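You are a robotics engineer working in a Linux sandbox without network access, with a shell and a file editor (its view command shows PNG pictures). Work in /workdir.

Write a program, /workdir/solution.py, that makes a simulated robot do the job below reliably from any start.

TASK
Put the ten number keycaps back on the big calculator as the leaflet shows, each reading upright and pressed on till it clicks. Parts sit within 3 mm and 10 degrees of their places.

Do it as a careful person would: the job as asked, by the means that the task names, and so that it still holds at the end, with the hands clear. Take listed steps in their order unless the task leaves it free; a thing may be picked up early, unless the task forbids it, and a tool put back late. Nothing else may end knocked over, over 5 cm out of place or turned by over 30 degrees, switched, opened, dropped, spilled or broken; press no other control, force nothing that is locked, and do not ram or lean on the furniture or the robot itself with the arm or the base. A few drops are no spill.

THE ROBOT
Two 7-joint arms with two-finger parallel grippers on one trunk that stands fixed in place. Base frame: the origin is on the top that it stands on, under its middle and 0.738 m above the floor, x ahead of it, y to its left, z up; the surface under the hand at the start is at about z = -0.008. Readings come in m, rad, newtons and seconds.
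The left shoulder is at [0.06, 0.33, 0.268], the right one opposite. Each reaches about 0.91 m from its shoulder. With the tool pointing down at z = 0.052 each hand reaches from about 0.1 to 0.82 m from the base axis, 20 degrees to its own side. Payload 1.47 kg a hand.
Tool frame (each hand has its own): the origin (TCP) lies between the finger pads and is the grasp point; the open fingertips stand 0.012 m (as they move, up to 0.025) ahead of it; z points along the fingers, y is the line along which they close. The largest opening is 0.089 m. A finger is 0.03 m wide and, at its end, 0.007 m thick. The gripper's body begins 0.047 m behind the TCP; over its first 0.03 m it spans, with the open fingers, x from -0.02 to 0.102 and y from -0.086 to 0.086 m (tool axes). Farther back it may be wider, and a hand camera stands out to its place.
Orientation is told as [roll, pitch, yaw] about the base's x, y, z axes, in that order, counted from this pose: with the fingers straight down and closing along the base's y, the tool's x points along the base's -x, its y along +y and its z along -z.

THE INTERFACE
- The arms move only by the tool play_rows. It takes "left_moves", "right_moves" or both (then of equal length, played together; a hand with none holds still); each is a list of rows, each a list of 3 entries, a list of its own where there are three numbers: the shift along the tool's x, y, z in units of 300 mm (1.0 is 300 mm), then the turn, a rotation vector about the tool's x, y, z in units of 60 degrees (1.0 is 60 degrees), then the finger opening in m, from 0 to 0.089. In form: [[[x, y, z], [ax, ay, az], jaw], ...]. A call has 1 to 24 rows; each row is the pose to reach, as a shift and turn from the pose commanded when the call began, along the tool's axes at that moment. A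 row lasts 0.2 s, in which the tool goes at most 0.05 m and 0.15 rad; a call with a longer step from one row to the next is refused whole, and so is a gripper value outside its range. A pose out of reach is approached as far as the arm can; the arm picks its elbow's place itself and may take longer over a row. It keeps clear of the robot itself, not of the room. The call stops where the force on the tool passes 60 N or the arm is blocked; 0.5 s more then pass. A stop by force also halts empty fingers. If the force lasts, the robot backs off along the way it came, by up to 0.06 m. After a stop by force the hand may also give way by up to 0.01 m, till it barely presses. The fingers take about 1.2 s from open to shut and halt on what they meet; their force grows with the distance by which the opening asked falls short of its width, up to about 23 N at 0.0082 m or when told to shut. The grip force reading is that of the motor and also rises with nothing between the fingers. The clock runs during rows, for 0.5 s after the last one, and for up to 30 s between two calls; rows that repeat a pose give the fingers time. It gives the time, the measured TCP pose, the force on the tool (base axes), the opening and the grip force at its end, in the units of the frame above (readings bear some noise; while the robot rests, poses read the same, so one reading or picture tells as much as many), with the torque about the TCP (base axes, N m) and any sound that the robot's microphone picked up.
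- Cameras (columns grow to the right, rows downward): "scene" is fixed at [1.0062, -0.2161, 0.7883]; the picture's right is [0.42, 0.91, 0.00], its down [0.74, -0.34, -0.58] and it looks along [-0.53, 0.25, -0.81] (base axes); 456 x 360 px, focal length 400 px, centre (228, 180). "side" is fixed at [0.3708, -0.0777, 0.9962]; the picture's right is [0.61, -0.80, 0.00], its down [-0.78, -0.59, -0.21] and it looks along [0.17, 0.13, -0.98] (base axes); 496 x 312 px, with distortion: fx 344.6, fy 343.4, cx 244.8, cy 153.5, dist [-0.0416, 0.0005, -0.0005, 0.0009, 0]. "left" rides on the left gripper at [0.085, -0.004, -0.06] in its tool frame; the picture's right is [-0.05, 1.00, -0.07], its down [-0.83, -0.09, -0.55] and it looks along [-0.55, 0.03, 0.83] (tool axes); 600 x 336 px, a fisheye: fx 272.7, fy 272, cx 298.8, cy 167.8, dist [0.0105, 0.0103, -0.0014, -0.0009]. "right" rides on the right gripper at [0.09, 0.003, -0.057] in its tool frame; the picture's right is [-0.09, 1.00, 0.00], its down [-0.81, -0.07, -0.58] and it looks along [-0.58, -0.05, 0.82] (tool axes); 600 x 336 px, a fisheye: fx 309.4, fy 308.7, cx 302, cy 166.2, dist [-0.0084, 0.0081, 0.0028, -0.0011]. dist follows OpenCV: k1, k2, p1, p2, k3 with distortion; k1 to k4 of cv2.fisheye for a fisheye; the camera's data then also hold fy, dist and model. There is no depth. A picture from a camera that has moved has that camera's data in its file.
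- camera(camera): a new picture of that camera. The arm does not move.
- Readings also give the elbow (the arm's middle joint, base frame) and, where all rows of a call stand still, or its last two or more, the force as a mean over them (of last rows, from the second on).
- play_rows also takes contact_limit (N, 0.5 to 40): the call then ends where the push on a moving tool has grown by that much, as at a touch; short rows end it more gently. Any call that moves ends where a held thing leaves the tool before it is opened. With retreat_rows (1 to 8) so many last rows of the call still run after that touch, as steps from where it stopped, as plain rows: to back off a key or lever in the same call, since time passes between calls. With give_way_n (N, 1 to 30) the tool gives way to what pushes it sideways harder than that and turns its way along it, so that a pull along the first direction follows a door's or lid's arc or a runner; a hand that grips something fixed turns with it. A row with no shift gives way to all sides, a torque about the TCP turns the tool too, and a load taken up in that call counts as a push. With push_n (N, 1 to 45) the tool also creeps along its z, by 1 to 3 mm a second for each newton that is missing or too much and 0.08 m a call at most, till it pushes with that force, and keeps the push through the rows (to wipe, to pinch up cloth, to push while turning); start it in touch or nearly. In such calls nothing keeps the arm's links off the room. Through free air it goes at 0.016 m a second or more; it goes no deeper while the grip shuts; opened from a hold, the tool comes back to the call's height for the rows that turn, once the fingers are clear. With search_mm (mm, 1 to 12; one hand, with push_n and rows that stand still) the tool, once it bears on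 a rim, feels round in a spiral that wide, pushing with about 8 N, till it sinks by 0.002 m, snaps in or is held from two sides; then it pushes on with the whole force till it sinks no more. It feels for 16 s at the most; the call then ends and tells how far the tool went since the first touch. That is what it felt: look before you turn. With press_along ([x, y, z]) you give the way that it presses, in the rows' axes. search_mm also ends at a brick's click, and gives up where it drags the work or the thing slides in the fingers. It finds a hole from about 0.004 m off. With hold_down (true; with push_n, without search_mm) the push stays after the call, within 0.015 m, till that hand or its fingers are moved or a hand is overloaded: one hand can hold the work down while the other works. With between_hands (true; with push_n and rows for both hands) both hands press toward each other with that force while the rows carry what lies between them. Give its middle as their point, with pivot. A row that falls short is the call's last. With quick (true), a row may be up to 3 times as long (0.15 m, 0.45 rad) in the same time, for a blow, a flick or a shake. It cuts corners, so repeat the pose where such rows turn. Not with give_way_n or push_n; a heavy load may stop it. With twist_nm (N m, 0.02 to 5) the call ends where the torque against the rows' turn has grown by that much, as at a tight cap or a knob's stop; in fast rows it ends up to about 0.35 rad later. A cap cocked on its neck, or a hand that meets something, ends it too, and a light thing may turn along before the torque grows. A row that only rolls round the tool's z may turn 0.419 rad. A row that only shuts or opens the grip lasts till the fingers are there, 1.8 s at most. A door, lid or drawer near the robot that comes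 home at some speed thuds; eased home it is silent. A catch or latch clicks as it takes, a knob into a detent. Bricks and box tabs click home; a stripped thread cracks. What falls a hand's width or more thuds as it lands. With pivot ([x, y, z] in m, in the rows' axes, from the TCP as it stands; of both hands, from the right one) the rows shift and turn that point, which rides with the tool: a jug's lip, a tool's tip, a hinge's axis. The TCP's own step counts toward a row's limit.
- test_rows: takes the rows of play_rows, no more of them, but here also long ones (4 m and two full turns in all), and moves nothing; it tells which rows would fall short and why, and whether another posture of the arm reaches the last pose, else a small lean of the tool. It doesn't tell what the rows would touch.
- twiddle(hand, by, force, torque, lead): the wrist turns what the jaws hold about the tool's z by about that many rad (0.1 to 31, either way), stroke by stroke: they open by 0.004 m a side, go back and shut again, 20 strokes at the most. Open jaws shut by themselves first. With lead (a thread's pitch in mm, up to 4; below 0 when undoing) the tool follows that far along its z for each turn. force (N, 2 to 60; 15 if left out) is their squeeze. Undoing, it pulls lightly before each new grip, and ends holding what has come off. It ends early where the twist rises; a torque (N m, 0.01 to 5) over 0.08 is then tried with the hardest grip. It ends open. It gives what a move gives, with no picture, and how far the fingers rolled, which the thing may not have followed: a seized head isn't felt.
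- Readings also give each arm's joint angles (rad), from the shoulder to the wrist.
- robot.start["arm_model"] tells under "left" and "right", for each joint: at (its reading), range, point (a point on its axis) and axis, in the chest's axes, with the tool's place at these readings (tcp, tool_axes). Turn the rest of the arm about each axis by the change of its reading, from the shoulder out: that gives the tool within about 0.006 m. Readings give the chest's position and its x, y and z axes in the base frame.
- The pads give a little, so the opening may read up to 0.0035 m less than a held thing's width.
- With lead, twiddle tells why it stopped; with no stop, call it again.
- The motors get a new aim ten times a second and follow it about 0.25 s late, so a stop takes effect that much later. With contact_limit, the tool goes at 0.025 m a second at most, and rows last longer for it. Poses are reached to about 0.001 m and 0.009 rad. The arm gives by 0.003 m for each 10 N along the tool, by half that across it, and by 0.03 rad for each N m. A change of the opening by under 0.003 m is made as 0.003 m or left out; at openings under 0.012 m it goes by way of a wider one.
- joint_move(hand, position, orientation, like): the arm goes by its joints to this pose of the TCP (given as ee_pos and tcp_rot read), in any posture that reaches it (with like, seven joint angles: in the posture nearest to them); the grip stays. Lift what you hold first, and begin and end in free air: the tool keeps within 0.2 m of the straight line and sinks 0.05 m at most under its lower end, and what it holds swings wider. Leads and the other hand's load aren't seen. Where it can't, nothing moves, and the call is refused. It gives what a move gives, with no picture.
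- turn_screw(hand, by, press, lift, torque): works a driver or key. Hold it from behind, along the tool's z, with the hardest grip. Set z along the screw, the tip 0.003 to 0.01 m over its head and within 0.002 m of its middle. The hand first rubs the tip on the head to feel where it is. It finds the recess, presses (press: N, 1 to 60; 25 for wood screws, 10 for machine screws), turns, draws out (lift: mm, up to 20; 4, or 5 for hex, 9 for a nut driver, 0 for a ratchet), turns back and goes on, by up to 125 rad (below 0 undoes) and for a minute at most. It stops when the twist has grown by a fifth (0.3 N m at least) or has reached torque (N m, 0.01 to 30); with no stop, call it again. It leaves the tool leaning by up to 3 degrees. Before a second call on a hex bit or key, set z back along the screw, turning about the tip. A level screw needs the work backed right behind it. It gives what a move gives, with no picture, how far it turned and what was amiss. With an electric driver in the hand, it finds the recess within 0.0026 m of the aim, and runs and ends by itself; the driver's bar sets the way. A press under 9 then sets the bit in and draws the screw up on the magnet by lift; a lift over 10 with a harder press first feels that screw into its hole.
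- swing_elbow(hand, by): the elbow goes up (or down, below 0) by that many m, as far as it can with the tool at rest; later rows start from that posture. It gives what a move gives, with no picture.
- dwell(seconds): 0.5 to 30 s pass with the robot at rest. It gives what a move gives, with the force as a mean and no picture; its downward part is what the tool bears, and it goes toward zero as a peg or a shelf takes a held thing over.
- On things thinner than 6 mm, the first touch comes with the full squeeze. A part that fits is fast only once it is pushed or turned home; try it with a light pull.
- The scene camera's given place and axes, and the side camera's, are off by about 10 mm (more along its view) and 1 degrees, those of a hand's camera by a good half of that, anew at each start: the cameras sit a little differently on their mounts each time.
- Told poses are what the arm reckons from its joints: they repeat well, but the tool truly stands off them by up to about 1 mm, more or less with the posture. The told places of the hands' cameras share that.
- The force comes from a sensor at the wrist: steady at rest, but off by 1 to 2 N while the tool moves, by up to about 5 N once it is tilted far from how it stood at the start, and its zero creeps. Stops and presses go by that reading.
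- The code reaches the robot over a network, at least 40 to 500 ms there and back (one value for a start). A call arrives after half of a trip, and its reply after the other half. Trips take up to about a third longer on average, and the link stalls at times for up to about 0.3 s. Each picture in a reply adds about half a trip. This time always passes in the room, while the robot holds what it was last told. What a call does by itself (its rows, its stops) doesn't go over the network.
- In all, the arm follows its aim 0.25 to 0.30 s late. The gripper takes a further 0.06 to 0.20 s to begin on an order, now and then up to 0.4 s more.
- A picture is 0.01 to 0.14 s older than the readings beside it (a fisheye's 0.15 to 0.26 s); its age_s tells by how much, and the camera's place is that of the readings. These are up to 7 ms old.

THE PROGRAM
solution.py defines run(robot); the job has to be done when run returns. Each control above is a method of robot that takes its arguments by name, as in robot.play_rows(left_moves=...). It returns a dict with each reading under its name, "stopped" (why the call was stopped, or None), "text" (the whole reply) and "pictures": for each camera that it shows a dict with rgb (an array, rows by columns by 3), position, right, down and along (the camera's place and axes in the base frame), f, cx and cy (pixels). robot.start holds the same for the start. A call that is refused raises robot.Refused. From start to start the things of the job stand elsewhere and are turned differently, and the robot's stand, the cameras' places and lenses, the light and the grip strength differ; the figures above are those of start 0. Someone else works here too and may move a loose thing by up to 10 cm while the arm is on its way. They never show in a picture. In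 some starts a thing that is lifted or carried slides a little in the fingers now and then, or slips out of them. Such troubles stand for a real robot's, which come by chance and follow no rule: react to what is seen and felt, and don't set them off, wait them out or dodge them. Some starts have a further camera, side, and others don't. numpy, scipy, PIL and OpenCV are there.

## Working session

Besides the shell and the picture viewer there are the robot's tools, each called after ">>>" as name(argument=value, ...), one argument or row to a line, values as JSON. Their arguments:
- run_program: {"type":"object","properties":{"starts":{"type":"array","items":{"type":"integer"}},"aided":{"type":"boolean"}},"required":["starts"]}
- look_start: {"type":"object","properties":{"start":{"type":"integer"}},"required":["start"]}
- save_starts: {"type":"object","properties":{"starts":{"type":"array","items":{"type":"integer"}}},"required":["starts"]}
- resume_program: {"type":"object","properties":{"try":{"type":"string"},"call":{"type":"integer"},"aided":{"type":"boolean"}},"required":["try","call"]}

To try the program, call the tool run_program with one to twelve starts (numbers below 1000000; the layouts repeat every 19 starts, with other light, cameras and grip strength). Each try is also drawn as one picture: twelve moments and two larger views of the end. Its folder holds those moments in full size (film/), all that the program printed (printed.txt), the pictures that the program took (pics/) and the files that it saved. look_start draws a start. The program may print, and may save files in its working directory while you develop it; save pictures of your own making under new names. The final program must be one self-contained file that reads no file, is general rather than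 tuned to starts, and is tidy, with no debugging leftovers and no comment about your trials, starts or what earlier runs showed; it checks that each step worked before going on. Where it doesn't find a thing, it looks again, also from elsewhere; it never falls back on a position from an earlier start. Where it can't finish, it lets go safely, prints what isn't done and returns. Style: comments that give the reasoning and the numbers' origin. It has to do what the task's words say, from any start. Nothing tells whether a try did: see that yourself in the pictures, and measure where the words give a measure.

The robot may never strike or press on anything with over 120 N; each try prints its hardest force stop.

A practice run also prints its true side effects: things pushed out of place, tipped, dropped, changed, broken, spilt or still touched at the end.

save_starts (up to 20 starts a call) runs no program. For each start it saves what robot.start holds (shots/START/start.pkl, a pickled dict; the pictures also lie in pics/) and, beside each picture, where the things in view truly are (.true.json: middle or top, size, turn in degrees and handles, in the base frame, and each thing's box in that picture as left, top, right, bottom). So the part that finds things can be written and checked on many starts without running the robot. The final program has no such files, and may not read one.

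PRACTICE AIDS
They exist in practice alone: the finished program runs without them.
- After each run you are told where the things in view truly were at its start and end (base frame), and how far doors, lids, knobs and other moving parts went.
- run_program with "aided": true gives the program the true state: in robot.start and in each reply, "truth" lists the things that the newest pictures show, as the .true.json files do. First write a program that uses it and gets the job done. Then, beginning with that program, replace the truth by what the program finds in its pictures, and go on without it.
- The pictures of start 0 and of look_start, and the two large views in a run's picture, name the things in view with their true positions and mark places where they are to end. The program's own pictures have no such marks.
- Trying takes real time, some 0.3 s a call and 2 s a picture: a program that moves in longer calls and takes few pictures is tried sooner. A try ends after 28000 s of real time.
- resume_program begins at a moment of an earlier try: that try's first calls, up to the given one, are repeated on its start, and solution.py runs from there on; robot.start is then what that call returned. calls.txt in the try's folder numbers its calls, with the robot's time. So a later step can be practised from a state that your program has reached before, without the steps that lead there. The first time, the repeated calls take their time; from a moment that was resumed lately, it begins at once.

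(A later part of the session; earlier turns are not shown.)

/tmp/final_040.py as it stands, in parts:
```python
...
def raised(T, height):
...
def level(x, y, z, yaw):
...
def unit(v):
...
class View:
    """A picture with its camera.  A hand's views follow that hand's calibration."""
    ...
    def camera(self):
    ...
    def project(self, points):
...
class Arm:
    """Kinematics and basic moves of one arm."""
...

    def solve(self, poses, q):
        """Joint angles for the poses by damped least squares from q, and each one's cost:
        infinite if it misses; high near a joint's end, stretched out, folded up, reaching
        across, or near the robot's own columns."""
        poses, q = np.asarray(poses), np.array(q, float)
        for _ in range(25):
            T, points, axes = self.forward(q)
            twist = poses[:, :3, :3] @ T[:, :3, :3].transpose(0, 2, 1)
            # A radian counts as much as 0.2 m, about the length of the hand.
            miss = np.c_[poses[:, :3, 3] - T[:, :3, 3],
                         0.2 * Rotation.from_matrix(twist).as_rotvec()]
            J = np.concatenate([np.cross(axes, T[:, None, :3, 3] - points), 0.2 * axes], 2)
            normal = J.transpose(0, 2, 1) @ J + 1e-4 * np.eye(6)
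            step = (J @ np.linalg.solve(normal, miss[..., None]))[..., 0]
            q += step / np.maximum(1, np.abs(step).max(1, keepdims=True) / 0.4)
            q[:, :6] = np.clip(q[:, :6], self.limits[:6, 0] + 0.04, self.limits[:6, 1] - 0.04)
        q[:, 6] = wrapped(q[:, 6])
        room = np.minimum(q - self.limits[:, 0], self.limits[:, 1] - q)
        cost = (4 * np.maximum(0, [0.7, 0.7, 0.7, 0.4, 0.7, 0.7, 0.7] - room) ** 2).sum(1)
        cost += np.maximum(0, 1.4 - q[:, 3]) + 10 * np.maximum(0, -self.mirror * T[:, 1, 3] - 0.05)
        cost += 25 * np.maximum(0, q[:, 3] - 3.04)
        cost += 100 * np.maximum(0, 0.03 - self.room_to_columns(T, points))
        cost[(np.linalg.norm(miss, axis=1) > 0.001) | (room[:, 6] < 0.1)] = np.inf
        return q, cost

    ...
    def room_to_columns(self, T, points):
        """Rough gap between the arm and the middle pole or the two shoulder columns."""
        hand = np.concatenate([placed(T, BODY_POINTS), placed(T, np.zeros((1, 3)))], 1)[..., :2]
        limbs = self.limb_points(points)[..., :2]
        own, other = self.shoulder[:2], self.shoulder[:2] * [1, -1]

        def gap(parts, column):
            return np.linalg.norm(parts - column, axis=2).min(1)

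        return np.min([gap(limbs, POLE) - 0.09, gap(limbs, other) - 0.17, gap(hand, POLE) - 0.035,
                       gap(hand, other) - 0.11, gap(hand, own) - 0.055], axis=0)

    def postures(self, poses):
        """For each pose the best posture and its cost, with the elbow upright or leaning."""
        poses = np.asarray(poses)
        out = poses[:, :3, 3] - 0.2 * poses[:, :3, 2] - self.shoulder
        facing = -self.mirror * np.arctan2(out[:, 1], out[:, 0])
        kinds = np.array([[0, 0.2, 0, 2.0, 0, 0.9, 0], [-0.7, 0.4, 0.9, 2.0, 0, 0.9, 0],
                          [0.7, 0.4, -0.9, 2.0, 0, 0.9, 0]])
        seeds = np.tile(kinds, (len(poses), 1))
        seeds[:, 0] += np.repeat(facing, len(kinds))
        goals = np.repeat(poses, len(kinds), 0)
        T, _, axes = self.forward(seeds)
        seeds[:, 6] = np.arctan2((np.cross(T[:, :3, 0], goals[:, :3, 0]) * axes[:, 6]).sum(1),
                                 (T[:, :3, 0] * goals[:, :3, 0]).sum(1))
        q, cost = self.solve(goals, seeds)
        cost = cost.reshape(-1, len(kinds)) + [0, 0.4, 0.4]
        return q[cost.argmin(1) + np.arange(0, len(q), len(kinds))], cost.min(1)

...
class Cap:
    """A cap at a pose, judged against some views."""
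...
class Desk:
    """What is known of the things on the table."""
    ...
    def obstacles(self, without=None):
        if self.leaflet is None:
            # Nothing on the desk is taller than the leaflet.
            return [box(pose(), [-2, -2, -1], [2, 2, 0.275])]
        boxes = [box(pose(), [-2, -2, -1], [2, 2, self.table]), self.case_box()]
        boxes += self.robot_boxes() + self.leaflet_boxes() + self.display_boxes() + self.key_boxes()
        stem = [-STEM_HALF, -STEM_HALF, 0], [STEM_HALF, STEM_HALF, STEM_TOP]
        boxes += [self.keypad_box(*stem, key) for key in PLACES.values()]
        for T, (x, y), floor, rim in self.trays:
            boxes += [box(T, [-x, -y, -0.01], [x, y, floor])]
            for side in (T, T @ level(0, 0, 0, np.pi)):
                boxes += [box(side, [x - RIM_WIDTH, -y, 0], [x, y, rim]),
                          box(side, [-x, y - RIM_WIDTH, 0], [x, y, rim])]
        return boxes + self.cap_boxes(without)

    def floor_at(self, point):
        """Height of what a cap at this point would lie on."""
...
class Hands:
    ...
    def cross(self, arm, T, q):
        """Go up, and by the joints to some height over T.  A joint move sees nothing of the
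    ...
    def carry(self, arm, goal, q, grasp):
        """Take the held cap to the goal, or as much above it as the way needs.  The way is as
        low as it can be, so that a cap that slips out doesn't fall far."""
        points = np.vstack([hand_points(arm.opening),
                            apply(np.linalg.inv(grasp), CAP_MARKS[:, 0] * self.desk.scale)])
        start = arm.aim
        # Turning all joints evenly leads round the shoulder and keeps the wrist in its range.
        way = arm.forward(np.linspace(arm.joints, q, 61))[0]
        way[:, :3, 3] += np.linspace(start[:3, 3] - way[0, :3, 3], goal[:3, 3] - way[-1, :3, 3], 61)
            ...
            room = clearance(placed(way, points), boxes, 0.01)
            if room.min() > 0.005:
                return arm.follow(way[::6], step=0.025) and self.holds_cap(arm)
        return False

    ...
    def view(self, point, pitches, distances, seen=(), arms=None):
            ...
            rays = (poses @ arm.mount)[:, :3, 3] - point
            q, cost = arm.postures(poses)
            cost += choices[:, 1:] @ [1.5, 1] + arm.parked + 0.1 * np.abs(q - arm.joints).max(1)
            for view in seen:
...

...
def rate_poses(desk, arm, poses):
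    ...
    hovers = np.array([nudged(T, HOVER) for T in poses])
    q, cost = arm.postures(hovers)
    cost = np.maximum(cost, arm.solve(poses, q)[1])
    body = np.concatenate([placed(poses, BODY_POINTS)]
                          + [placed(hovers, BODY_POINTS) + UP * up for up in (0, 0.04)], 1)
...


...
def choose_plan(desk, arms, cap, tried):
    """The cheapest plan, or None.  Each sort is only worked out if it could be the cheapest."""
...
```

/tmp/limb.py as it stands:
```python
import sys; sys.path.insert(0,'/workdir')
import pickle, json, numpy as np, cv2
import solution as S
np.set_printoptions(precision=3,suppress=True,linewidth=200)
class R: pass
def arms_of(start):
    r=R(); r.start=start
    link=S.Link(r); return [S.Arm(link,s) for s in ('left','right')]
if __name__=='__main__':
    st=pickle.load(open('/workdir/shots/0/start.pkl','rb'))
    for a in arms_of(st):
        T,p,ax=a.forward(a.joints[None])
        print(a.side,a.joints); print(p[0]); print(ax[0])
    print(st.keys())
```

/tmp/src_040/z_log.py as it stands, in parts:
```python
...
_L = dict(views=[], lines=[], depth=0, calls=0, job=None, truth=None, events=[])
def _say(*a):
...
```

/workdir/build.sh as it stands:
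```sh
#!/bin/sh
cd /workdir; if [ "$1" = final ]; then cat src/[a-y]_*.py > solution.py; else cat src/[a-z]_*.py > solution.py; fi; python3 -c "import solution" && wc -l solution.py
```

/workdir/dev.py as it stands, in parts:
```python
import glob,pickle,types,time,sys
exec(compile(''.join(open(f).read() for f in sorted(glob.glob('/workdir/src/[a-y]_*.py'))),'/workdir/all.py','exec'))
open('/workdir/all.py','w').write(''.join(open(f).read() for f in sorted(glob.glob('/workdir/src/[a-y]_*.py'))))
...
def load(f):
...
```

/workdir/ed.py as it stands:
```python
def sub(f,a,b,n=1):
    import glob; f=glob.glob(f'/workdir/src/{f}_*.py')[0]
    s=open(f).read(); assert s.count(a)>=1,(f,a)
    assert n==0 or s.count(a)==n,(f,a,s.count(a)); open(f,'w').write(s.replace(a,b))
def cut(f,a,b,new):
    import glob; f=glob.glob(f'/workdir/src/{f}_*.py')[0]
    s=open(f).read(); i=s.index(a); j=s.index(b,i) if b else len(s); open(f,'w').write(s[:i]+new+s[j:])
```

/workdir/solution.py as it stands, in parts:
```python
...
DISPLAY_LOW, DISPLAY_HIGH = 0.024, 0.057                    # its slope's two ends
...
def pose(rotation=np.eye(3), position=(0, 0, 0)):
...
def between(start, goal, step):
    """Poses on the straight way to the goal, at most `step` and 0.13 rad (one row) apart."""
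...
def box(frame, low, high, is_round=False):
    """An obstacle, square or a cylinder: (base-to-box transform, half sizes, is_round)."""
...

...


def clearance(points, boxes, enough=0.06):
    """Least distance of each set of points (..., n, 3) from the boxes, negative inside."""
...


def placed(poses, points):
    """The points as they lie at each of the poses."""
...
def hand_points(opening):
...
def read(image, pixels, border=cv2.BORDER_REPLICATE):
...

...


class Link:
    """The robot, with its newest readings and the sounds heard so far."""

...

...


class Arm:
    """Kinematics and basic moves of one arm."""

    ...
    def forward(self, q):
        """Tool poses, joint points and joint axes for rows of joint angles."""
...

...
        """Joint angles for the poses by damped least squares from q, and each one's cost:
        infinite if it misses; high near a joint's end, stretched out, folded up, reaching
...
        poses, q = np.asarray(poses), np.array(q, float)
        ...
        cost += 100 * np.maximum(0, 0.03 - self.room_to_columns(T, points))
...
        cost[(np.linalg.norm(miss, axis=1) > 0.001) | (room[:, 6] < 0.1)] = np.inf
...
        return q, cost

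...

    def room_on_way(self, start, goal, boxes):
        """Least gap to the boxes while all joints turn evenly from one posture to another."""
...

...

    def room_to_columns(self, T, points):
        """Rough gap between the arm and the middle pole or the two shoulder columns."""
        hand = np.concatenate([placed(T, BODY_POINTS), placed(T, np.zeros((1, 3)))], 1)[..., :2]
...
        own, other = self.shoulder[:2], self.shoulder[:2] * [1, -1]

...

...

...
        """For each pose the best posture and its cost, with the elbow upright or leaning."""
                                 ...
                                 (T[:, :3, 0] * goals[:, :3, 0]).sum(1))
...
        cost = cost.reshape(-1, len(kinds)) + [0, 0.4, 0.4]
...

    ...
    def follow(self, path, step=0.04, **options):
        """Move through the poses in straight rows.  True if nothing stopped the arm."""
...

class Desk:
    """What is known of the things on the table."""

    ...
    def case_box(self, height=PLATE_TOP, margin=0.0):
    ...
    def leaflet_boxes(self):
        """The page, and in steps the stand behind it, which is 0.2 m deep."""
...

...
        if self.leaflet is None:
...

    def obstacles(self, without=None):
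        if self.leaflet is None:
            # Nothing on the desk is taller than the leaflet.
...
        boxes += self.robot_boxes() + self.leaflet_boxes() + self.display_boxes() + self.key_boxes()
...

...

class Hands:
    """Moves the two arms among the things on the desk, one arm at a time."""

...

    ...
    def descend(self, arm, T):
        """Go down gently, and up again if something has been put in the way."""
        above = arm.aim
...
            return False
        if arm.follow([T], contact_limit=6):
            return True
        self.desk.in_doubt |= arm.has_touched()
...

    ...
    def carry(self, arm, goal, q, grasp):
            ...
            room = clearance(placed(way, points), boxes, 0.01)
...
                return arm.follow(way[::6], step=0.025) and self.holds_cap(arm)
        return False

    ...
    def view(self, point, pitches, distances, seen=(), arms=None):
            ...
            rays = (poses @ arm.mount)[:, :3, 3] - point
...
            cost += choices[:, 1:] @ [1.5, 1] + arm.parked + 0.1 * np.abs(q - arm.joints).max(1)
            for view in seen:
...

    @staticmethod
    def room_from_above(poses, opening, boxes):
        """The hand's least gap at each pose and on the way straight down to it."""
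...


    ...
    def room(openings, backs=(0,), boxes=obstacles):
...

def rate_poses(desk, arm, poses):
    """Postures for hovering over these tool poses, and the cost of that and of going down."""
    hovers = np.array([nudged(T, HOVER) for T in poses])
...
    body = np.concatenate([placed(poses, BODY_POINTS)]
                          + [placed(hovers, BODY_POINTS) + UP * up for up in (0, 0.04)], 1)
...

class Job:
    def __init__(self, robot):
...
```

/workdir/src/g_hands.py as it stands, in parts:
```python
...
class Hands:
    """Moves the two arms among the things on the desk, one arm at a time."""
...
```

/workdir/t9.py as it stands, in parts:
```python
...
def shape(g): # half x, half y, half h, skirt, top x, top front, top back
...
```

View /tmp/o3.png

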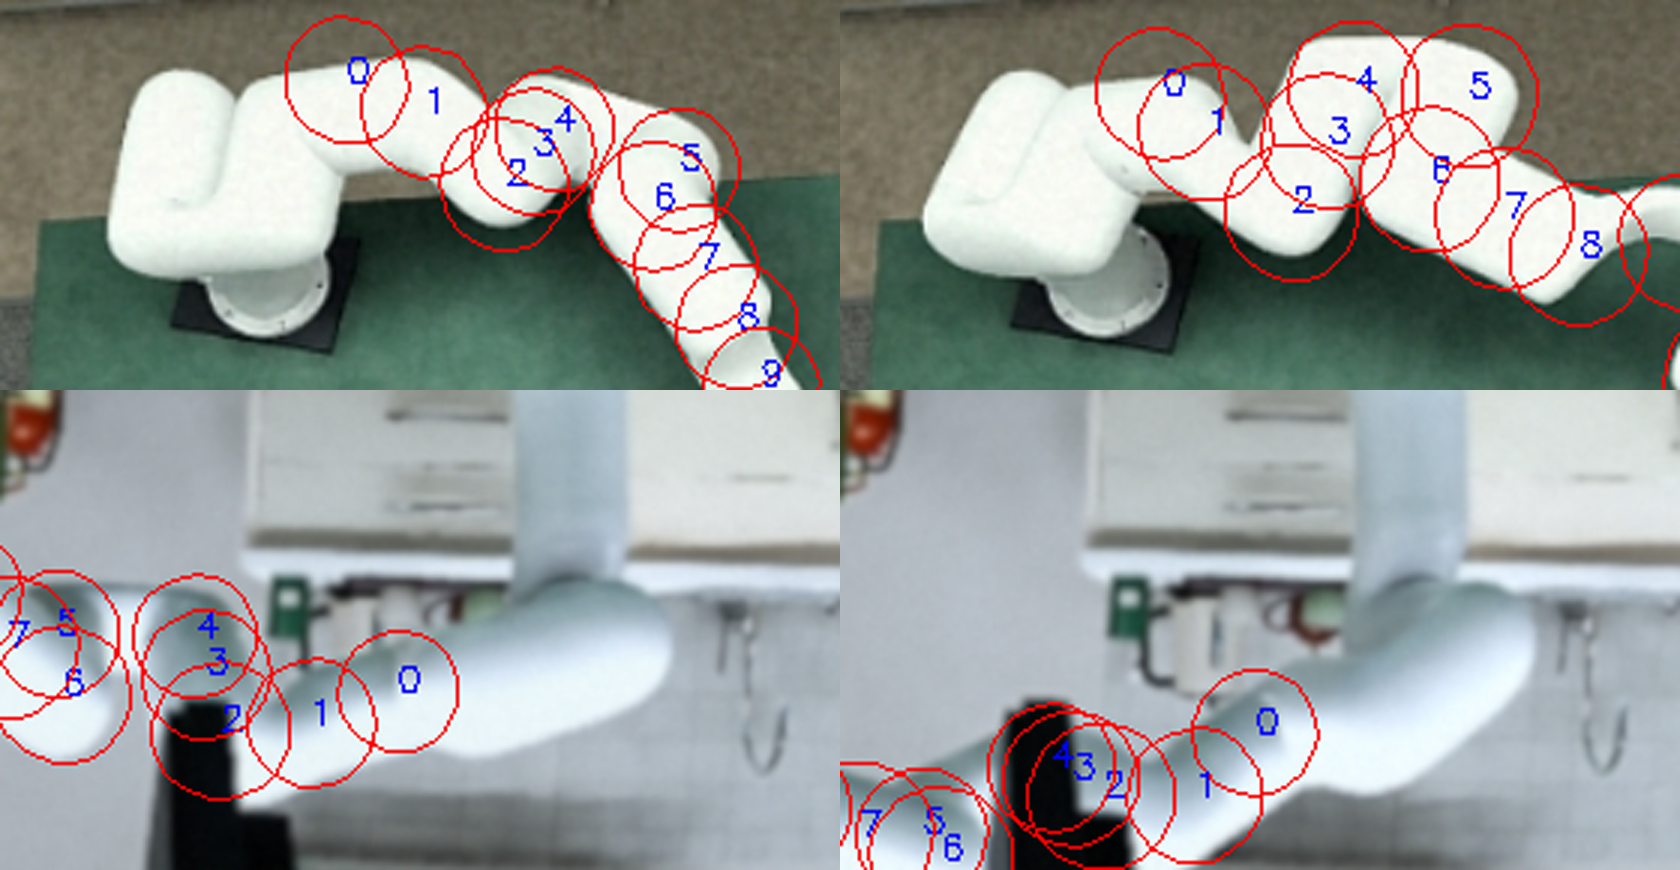

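```bash
cd /workdir && ./build.sh final && diff -q solution.py /tmp/final_040.py && cp -r src /tmp/src_040 && python3 - <<'E'
from ed import sub, cut
import glob
def where(text):
    return [f.split('/')[-1][0] for f in sorted(glob.glob('/workdir/src/[a-y]_*.py')) if text in open(f).read()][0]
A=where('class Arm:'); D=where('class Desk:'); H=where('class Hands:'); P=where('def rate_poses'); J=where('class Job:')
print(A,D,H,P,J)
sub(A,'''class Link:
''','''# Balls that fill an arm from the upper arm to the wrist, traced from pictures.  Each is given
# by a joint and its distances from it along joints' axes, as these point on the right arm.  The
# housings of shoulder, elbow and wrist stand far out to the side.
LIMB_RADIUS = 0.05
LIMBS = [(2, {2: -0.15, 1: -0.1}), (2, {2: -0.15}), (2, {2: -0.07}),
         (3, {3: -0.035}), (3, {3: 0.03}), (3, {3: 0.08}), (4, {4: -0.26, 3: 0.08}),
         (4, {4: -0.26}), (4, {4: -0.2}), (4, {4: -0.14}), (4, {4: -0.07, 5: 0.05}),
         (5, {5: 0.055}), (5, {5: -0.035}), (6, {6: -0.1}), (6, {6: -0.04})]
LIMB_GAP = 0.012            # the balls leave up to half of this uncovered


class Link:
''')
sub(A,'''    def solve(self, poses, q):
        """Joint angles for the poses by damped least squares from q, and each one's cost:
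        infinite if it misses; high near a joint's end, stretched out, folded up, reaching
        across, or near the robot's own columns."""''','''    def solve(self, poses, q, boxes=()):
        """Joint angles for the poses by damped least squares from q, and each one's cost:
        infinite if it misses; high near a joint's end, stretched out, folded up, reaching
        across, or with a limb near the robot's own columns or the boxes."""''')
sub(A,'''        cost[(np.linalg.norm(miss, axis=1) > 0.001) | (room[:, 6] < 0.1)] = np.inf
''','''        gap = self.limb_room(q, boxes)
        cost += 100 * np.maximum(0, 0.05 - gap)
        cost[(np.linalg.norm(miss, axis=1) > 0.001) | (room[:, 6] < 0.1)] = np.inf
        cost[gap < LIMB_GAP] = np.inf
''')
cut(A,'''    @staticmethod
    def limb_points''','''    def room_to_columns''','''    def limb_room(self, q, boxes):
        """Least gap between the arm's limbs and the boxes, for rows of joint angles."""
        _, points, axes = self.forward(q)
        axes[:, ::2] *= -self.mirror
        balls = [points[:, joint] + sum(by * axes[:, k] for k, by in along.items())
                 for joint, along in LIMBS]
        return clearance(np.stack(balls, 1), boxes, LIMB_RADIUS + 0.06) - LIMB_RADIUS

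    def room_on_way(self, start, goal, boxes):
        """Least gap to the boxes while all joints turn evenly from one posture to another."""
        q = np.linspace(start, goal, 60)
        hand = placed(self.forward(q)[0], hand_points(self.opening))
        return min(clearance(hand, boxes).min(), self.limb_room(q, boxes).min())

    def limbs_pass(self, path, boxes):
        """Whether the limbs would stay clear of the boxes in rows through these poses.  There
        the robot places the elbow itself, turning its joints as little as `solve` does."""
        q = [self.joints]
        for T in path:
            q.append(self.solve([T], q[-1:])[0][0])
        return self.limb_room(np.array(q[1:]), boxes).min() > LIMB_GAP

''')
sub(A,'''        limbs = self.limb_points(points)[..., :2]
''','''        forearm = np.linspace(points[:, 3], points[:, 5], 7, axis=1)
        limbs = np.concatenate([forearm, points[:, 6:]], 1)[..., :2]
''')
sub(A,'def postures(self, poses):','def postures(self, poses, boxes=()):')
sub(A,'q, cost = self.solve(goals, seeds)','q, cost = self.solve(goals, seeds, boxes)')
sub(D,'''    def obstacles(self, without=None):
''','''    def bulky_boxes(self):
        """What an arm's limbs could meet.  No sensor stops them there, unlike the hand."""
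        if self.leaflet is None:
            return self.obstacles()
        return self.leaflet_boxes() + [self.case_box(DISPLAY_HIGH), slab(self.table + 0.02)]

    def obstacles(self, without=None):
''')
sub(D,'return [box(pose(), [-2, -2, -1], [2, 2, 0.275])]','return [slab(0.275)]')
sub(D,'boxes = [box(pose(), [-2, -2, -1], [2, 2, self.table]), self.case_box()]','boxes = [slab(self.table), self.case_box()]')
G=where('def clearance')
sub(G,'''def clearance(''','''def slab(height):
    return box(pose(), [-2, -2, -1], [2, 2, height])


def clearance(''')
sub(H,'''        above = arm.aim
        if arm.follow([T], contact_limit=6):
''','''        above = arm.aim
        if not arm.limbs_pass(between(above, T, 0.06), self.desk.bulky_boxes()):
            return False
        if arm.follow([T], contact_limit=6):
''')
sub(H,'''            if room.min() > 0.005:
''','''            if room.min() > 0.005 and arm.limbs_pass(way[::6], self.desk.bulky_boxes()):
''')
sub(H,'q, cost = arm.postures(poses)\n','q, cost = arm.postures(poses, self.desk.bulky_boxes())\n')
sub(P,'''    q, cost = arm.postures(hovers)
    cost = np.maximum(cost, arm.solve(poses, q)[1])
''','''    q, cost = arm.postures(hovers, desk.bulky_boxes())
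    cost = np.maximum(cost, arm.solve(poses, q, desk.bulky_boxes())[1])
''')
E
./build.sh && python3 unused.py; ls *.py; grep -n "follow(\|\.touch(\|\.shift(" solution.py | head -50
```

```text
1874 solution.py
b f g h i
2033 solution.py
unused ['traceback', '_', '_DIG', '__getattr__']
undefined {'e', 'error'}
_wrap {'t'}
g {'t'}
[(1920, 148), (1922, 230), (1923, 313), (1926, 120), (1950, 303), (1952, 179), (1958, 107), (1959, 108), (1960, 1577), (1966, 166), (1970, 137), (1971, 168), (1973, 117), (1985, 188), (1997, 101), (2002, 129), (2008, 115), (2012, 131), (2013, 131), (2019, 187), (2021, 225), (2022, 163), (2032, 166), (2033, 381)]
all.py
base.py
collect.py
dev.py
ed.py
geo.py
ins.py
margins.py
moves.py
probe_noise.py
sheet.py
show.py
slides.py
snaps.py
solution.py
t1.py
t10.py
t11.py
t12.py
t13.py
t14.py
t15.py
t16.py
t17.py
t18.py
t19.py
t2.py
t20.py
t21.py
t22.py
t23.py
t24.py
t25.py
t26.py
t27.py
t28.py
t29.py
t3.py
t30.py
t31.py
t32.py
t33.py
t34.py
t35.py
t36.py
t37.py
t38.py
t39.py
t4.py
t40.py
t41.py
t5.py
t6.py
t7.py
t8.py
t9.py
truth.py
unused.py
466:    def follow(self, path, step=0.04, **options):
481:        return self.follow([shifted(self.aim, by)], **options)
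485:        self.shift(by, step=0.0015, contact_limit=force)
1125:            if not arm.is_at(ends[0]) and not arm.follow(ends[:1]):
1138:                arm.follow(way, contact_limit=6)
1145:        if arm.follow([T], contact_limit=6):
1148:        arm.follow([above])
1155:        if arm.shift(UP * 0.005, contact_limit=4) and unloaded[2] - arm.force[2] < 1.2:
1157:        arm.follow([start], step=0.003)
1175:                return arm.follow(way[::6], step=0.025) and self.holds_cap(arm)
1441:            arm.follow([raised(arm.tool, ALOFT)])
1535:        if arm.follow([pose(arm.aim[:3, :3], goal + UP * 0.008)], contact_limit=4):
1536:            if not arm.touch(-UP * 0.013):
1546:        arm.follow([hover], step=0.015)
1702:        if not arm.follow([shifted(grip, -ahead * (depth + 0.003))], contact_limit=6):
1710:            arm.touch(ahead * (depth + tips_up + 0.011))
1715:        arm.follow([grip], step=0.003, contact_limit=4)
1724:        arm.follow([nudged(arm.aim, HOVER)], step=0.01)
1730:        if arm.follow([shifted(goal, UP * 0.004)], contact_limit=4):
1731:            arm.touch(-UP * 0.008)
1762:            if not arm.follow([above], contact_limit=5) or not self.hands.holds_cap(arm):
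1766:            arm.touch(-UP * (0.004 + SOCKET_DEPTH - 0.0015), 6)
1774:            arm.follow([above], step=0.006)
1775:        arm.shift(UP * 0.01)
1798:        arm.follow([hover], step=0.015)
1904:            arm.touch(-UP * 0.2)
2012:            arm.follow([shifted(arm.aim, [0, 0, 0.012 * off.any()]), shifted(arm.aim, [*off, 0.012 * off.any()])], contact_limit=4)
2013:            arm.set_jaw(0.03); arm.shift(UP * 0.02); arm.set_jaw(0); _say('CHAOS drop', off); _L['events'].append(('chaos', False))
```

```bash
cd /workdir && ./build.sh final && cat > /tmp/chk.py <<'E'
import sys; sys.path.insert(0,'/tmp')
from limb import *
import glob, time, importlib.util
from collections import Counter
spec=importlib.util.spec_from_file_location('old','/tmp/final_040.py'); O=importlib.util.module_from_spec(spec); spec.loader.exec_module(O)
def balls(a,q):
    _,points,axes=a.forward(q[None]); axes[:,::2]*=-a.mirror
    return np.array([points[0,j]+sum(by*axes[0,k] for k,by in al.items()) for j,al in S.LIMBS])
tiles=[]
for n,c in ((0,'side'),(0,'scene'),(19,'side'),(3,'scene'),(5,'scene'),(8,'scene')):
    st=pickle.load(open(f'/workdir/shots/{n}/start.pkl','rb'))
    if c not in st['pictures']: c='scene'
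    v=S.View(st['pictures'][c]); im=cv2.resize(np.uint8(v.rgb),None,fx=1.2,fy=1.2)
    for a in arms_of(st):
        for b in balls(a,a.joints):
            ray=S.unit(b-v.camera[:3,3]); u=S.unit(np.cross(ray,[0,.3,1])); w=np.cross(ray,u)
            cv2.polylines(im,[np.int32(v.project(np.array([b+0.05*(np.cos(t)*u+np.sin(t)*w) for t in np.linspace(0,6.283,30)]))*1.2)],False,(255,0,0),1)
    t=np.zeros((440,620,3),np.uint8); im=im[:440,:620]; t[:im.shape[0],:im.shape[1]]=im; tiles.append(t)
cv2.imwrite('/tmp/o4.png',np.vstack([np.hstack(tiles[:3]),np.hstack(tiles[3:])])[...,::-1])
print('start gaps over the slab',[min(round(float(a.limb_room(a.solve([S.raised(a.tool,S.ALOFT)],[a.joints])[0],[S.slab(0.275)])[0]),3) for a in arms_of(pickle.load(open(f'/workdir/shots/{n}/start.pkl','rb')))) for n in range(20)])
g=pickle.load(open('/workdir/runs/039_start100700/log.pkl','rb'))
def world(M):
    r=R(); r.start=g['start']; link=M.Link(r); arms=[M.Arm(link,s) for s in ('left','right')]
    d=M.Desk(arms); vars(d).update(g['desk']); d.filled=[]; return arms,d
arms,d=world(S); oarms,od=world(O)
print('failed posture',arms[0].limb_room(np.array([[-0.096,1.241,0.658,1.147,0.726,0.346,-1.717]]),d.bulky_boxes()))
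def cap(M,d,x,y,yaw):
    c=M.Cap.__new__(M.Cap); c.pose=M.level(x,y,d.floor_at(np.array([x,y,0]))+0.0067*d.scale,np.radians(yaw)); c.scale=d.scale; c.digit=3; return c
for x,y,yaw in [(0.829,0.17,51),(0.829,0.17,20),(0.829,0.17,80),(0.843,-0.01,154),(0.745,0.213,34),(0.8,0.26,10),(0.8,0.26,50),(0.87,0.22,51),(0.87,0.22,0),(0.72,0.28,30)]:
    s=''
    for M,A,D in ((O,oarms,od),(S,arms,d)):
        c=cap(M,D,x,y,yaw); D.caps=[c]; t=time.time(); p=M.choose_plan(D,A,c,Counter())
        if p is None: s+=' | none'; continue
        q=p.arm.solve([c.pose@p.grasp],[p.q_pick])[0]
        s+=f' | {p.cost:.1f} {p.arm.side} stem={p.to_stem} q{q[0,:4].round(2)} gap {arms[p.arm.side=="right"].limb_room(q,d.bulky_boxes())[0]:.3f} {time.time()-t:.1f}s'
    print(x,y,yaw,s)
E
python3 /tmp/chk.py
```

```text
1910 solution.py
start gaps over the slab [0.06, 0.06, 0.06, 0.06, 0.05, 0.06, 0.046, 0.06, 0.06, 0.048, 0.06, 0.06, 0.05, 0.06, 0.047, 0.06, 0.06, 0.06, 0.06, 0.06]
failed posture [-0.017]
0.829 0.17 51  | 9.7 left stem=False q[0.07 1.12 0.15 1.08] gap 0.022 1.3s | 10.7 left stem=False q[ 0.29  1.13 -0.22  1.04] gap 0.045 1.2s
0.829 0.17 20  | 9.8 left stem=False q[ 0.35  1.14 -0.16  1.04] gap 0.050 1.2s | 9.8 left stem=False q[ 0.35  1.14 -0.16  1.04] gap 0.050 1.2s
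0.829 0.17 80  | 9.6 left stem=False q[ 0.22  1.07 -0.01  1.19] gap 0.040 1.2s | 10.1 left stem=False q[ 0.44  1.11 -0.34  1.17] gap 0.059 1.2s
0.843 -0.01 154  | 10.6 left stem=False q[0.38 1.31 0.05 0.93] gap 0.041 1.2s | 11.6 left stem=False q[0.38 1.31 0.05 0.93] gap 0.041 1.2s
0.745 0.213 34  | 2.1 left stem=True q[0.17 1.06 0.   1.01] gap 0.036 0.1s | 2.6 left stem=True q[ 0.42  1.12 -0.5   0.99] gap 0.058 0.1s
0.8 0.26 10  | 7.3 left stem=False q[ 0.13  1.05 -0.03  1.09] gap 0.033 1.2s | 7.8 left stem=False q[ 0.39  1.12 -0.49  1.08] gap 0.055 1.3s
0.8 0.26 50  | 7.2 left stem=False q[0.03 1.09 0.06 1.01] gap 0.013 1.2s | 8.2 left stem=False q[ 0.39  1.26 -0.58  0.81] gap 0.050 1.2s
0.87 0.22 51  | 11.3 left stem=False q[-0.1   1.24  0.36  0.99] gap -0.034 1.2s | 16.3 left stem=False q[ 0.28  1.26 -0.32  0.85] gap 0.038 3.0s
0.87 0.22 0  | 10.3 left stem=False q[ 0.17  1.24 -0.05  0.87] gap 0.027 1.2s | 11.1 left stem=False q[ 0.35  1.29 -0.42  0.85] gap 0.044 1.2s
0.72 0.28 30  | 6.9 left stem=False q[0.1  0.94 0.   1.22] gap 0.033 1.1s | 7.7 left stem=False q[ 0.41  1.01 -0.51  1.2 ] gap 0.059 1.1s
```

View /tmp/o4.png

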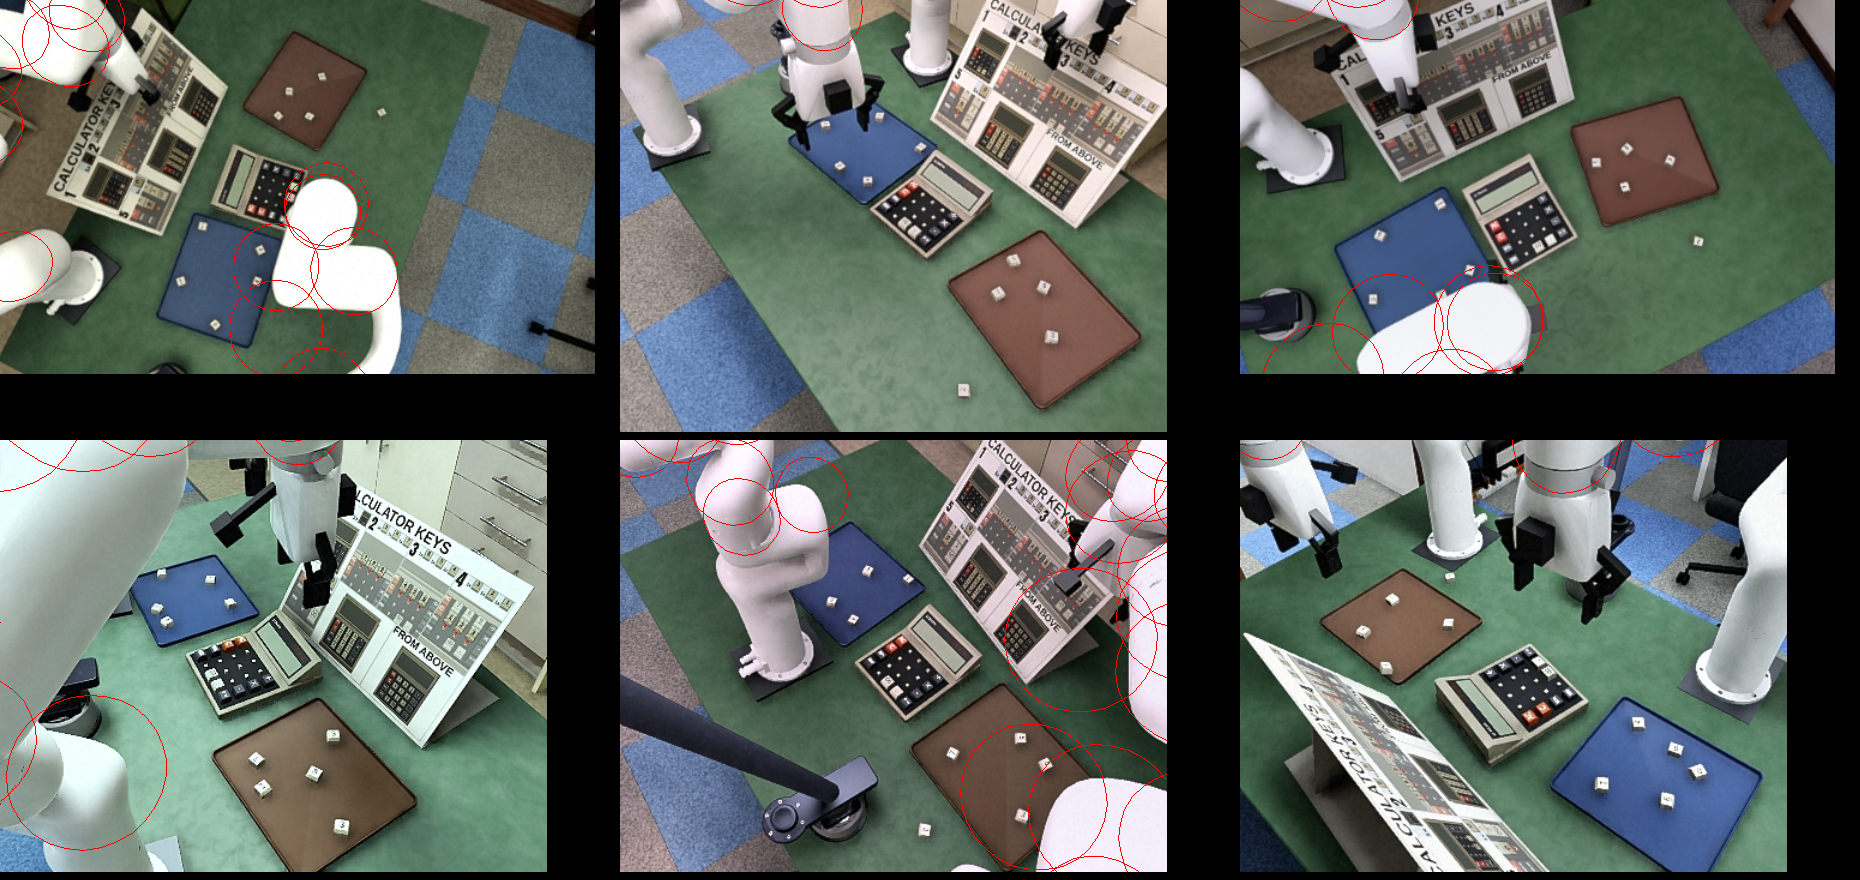

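```bash
cd /workdir && python3 - <<'E'
from ed import sub, cut
cut('b','# Balls that fill an arm','LIMB_GAP =','''# Balls that fill an arm from the upper arm to the wrist, traced from pictures.  Each is given
# by a joint and its distances from it along joints' axes: back toward the shoulder for the even
# ones, out to the arm's own side for the odd ones, where the joints' housings stand far out.
LIMBS = [(2, {2: 0.15, 1: -0.1}), (2, {2: 0.15}), (2, {2: 0.07}),
         (3, {3: -0.035}), (3, {3: 0.03}), (3, {3: 0.08}), (4, {4: 0.26, 3: 0.08}),
         (4, {4: 0.26}), (4, {4: 0.2}), (4, {4: 0.14}), (4, {4: 0.07, 5: 0.05}),
         (5, {5: 0.055}), (5, {5: -0.035}), (6, {6: 0.1}), (6, {6: 0.04})]
LIMB_RADIUS = 0.05
''')
sub('b','''LIMB_GAP = 0.012            # the balls leave up to half of this uncovered''','''LIMB_GAP = 0.012            # the least allowed: corners stick out of the balls by a few mm''')
sub('b','''        axes[:, ::2] *= -self.mirror
        balls = [points[:, joint] + sum(by * axes[:, k] for k, by in along.items())
''','''        balls = [points[:, joint] + self.mirror * sum(by * axes[:, k] for k, by in along.items())
''')
# dev log: limb gaps after every call, and any leaning
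sub('z','''            if r.get('heard'): _say('HEARD', r['heard'])
''','''            if r.get('heard'): _say('HEARD', r['heard'])
            if 'leant' in r['text']: _say('LEANT', [l for l in r['text'].splitlines() if 'leant' in l]); _L['events'].append(('LEANT', False))
            if n in ('play_rows', 'joint_move') and _L['job'].desk.leaflet is not None:
                for a in _L['job'].arms:
                    gap = a.limb_room(np.array([r[a.side + '_joint angles']]), _L['job'].desk.bulky_boxes())[0]
                    _L['gap'] = min(_L.get('gap', (1,)), (round(float(gap), 3), _L['calls']))
                    if gap < 0.03: _say('GAP', a.side, round(gap, 3), r[a.side + '_joint angles'])
''')
sub('z',"print('filled', d.filled,","print('gap', _L.get('gap'), 'filled', len(d.filled),")
sub('z',"_descend = Hands.descend\n","_lp = Arm.limbs_pass\ndef _lp2(s, *a):\n    r = _lp(s, *a)\n    if not r: _say('LIMBS DO NOT PASS', s.joints); _L['events'].append(('limbs', False))\n    return r\nArm.limbs_pass = _lp2\n_descend = Hands.descend\n")
E
./build.sh final && sed -i 's/axes\[:,::2\]\*=-a.mirror/axes*=a.mirror/' /tmp/chk.py && python3 /tmp/chk.py | cut -c1-170 | head -5; ./build.sh
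```

```text
1909 solution.py
start gaps over the slab [0.06, 0.06, 0.06, 0.06, 0.05, 0.06, 0.046, 0.06, 0.06, 0.048, 0.06, 0.06, 0.05, 0.06, 0.047, 0.06, 0.06, 0.06, 0.06, 0.06]
failed posture [-0.017]
0.829 0.17 51  | 9.7 left stem=False q[0.07 1.12 0.15 1.08] gap 0.022 1.2s | 10.7 left stem=False q[ 0.29  1.13 -0.22  1.04] gap 0.045 1.2s
0.829 0.17 20  | 9.8 left stem=False q[ 0.35  1.14 -0.16  1.04] gap 0.050 1.2s | 9.8 left stem=False q[ 0.35  1.14 -0.16  1.04] gap 0.050 1.2s
0.829 0.17 80  | 9.6 left stem=False q[ 0.22  1.07 -0.01  1.19] gap 0.040 1.2s | 10.1 left stem=False q[ 0.44  1.11 -0.34  1.17] gap 0.059 1.2s
2044 solution.py
```

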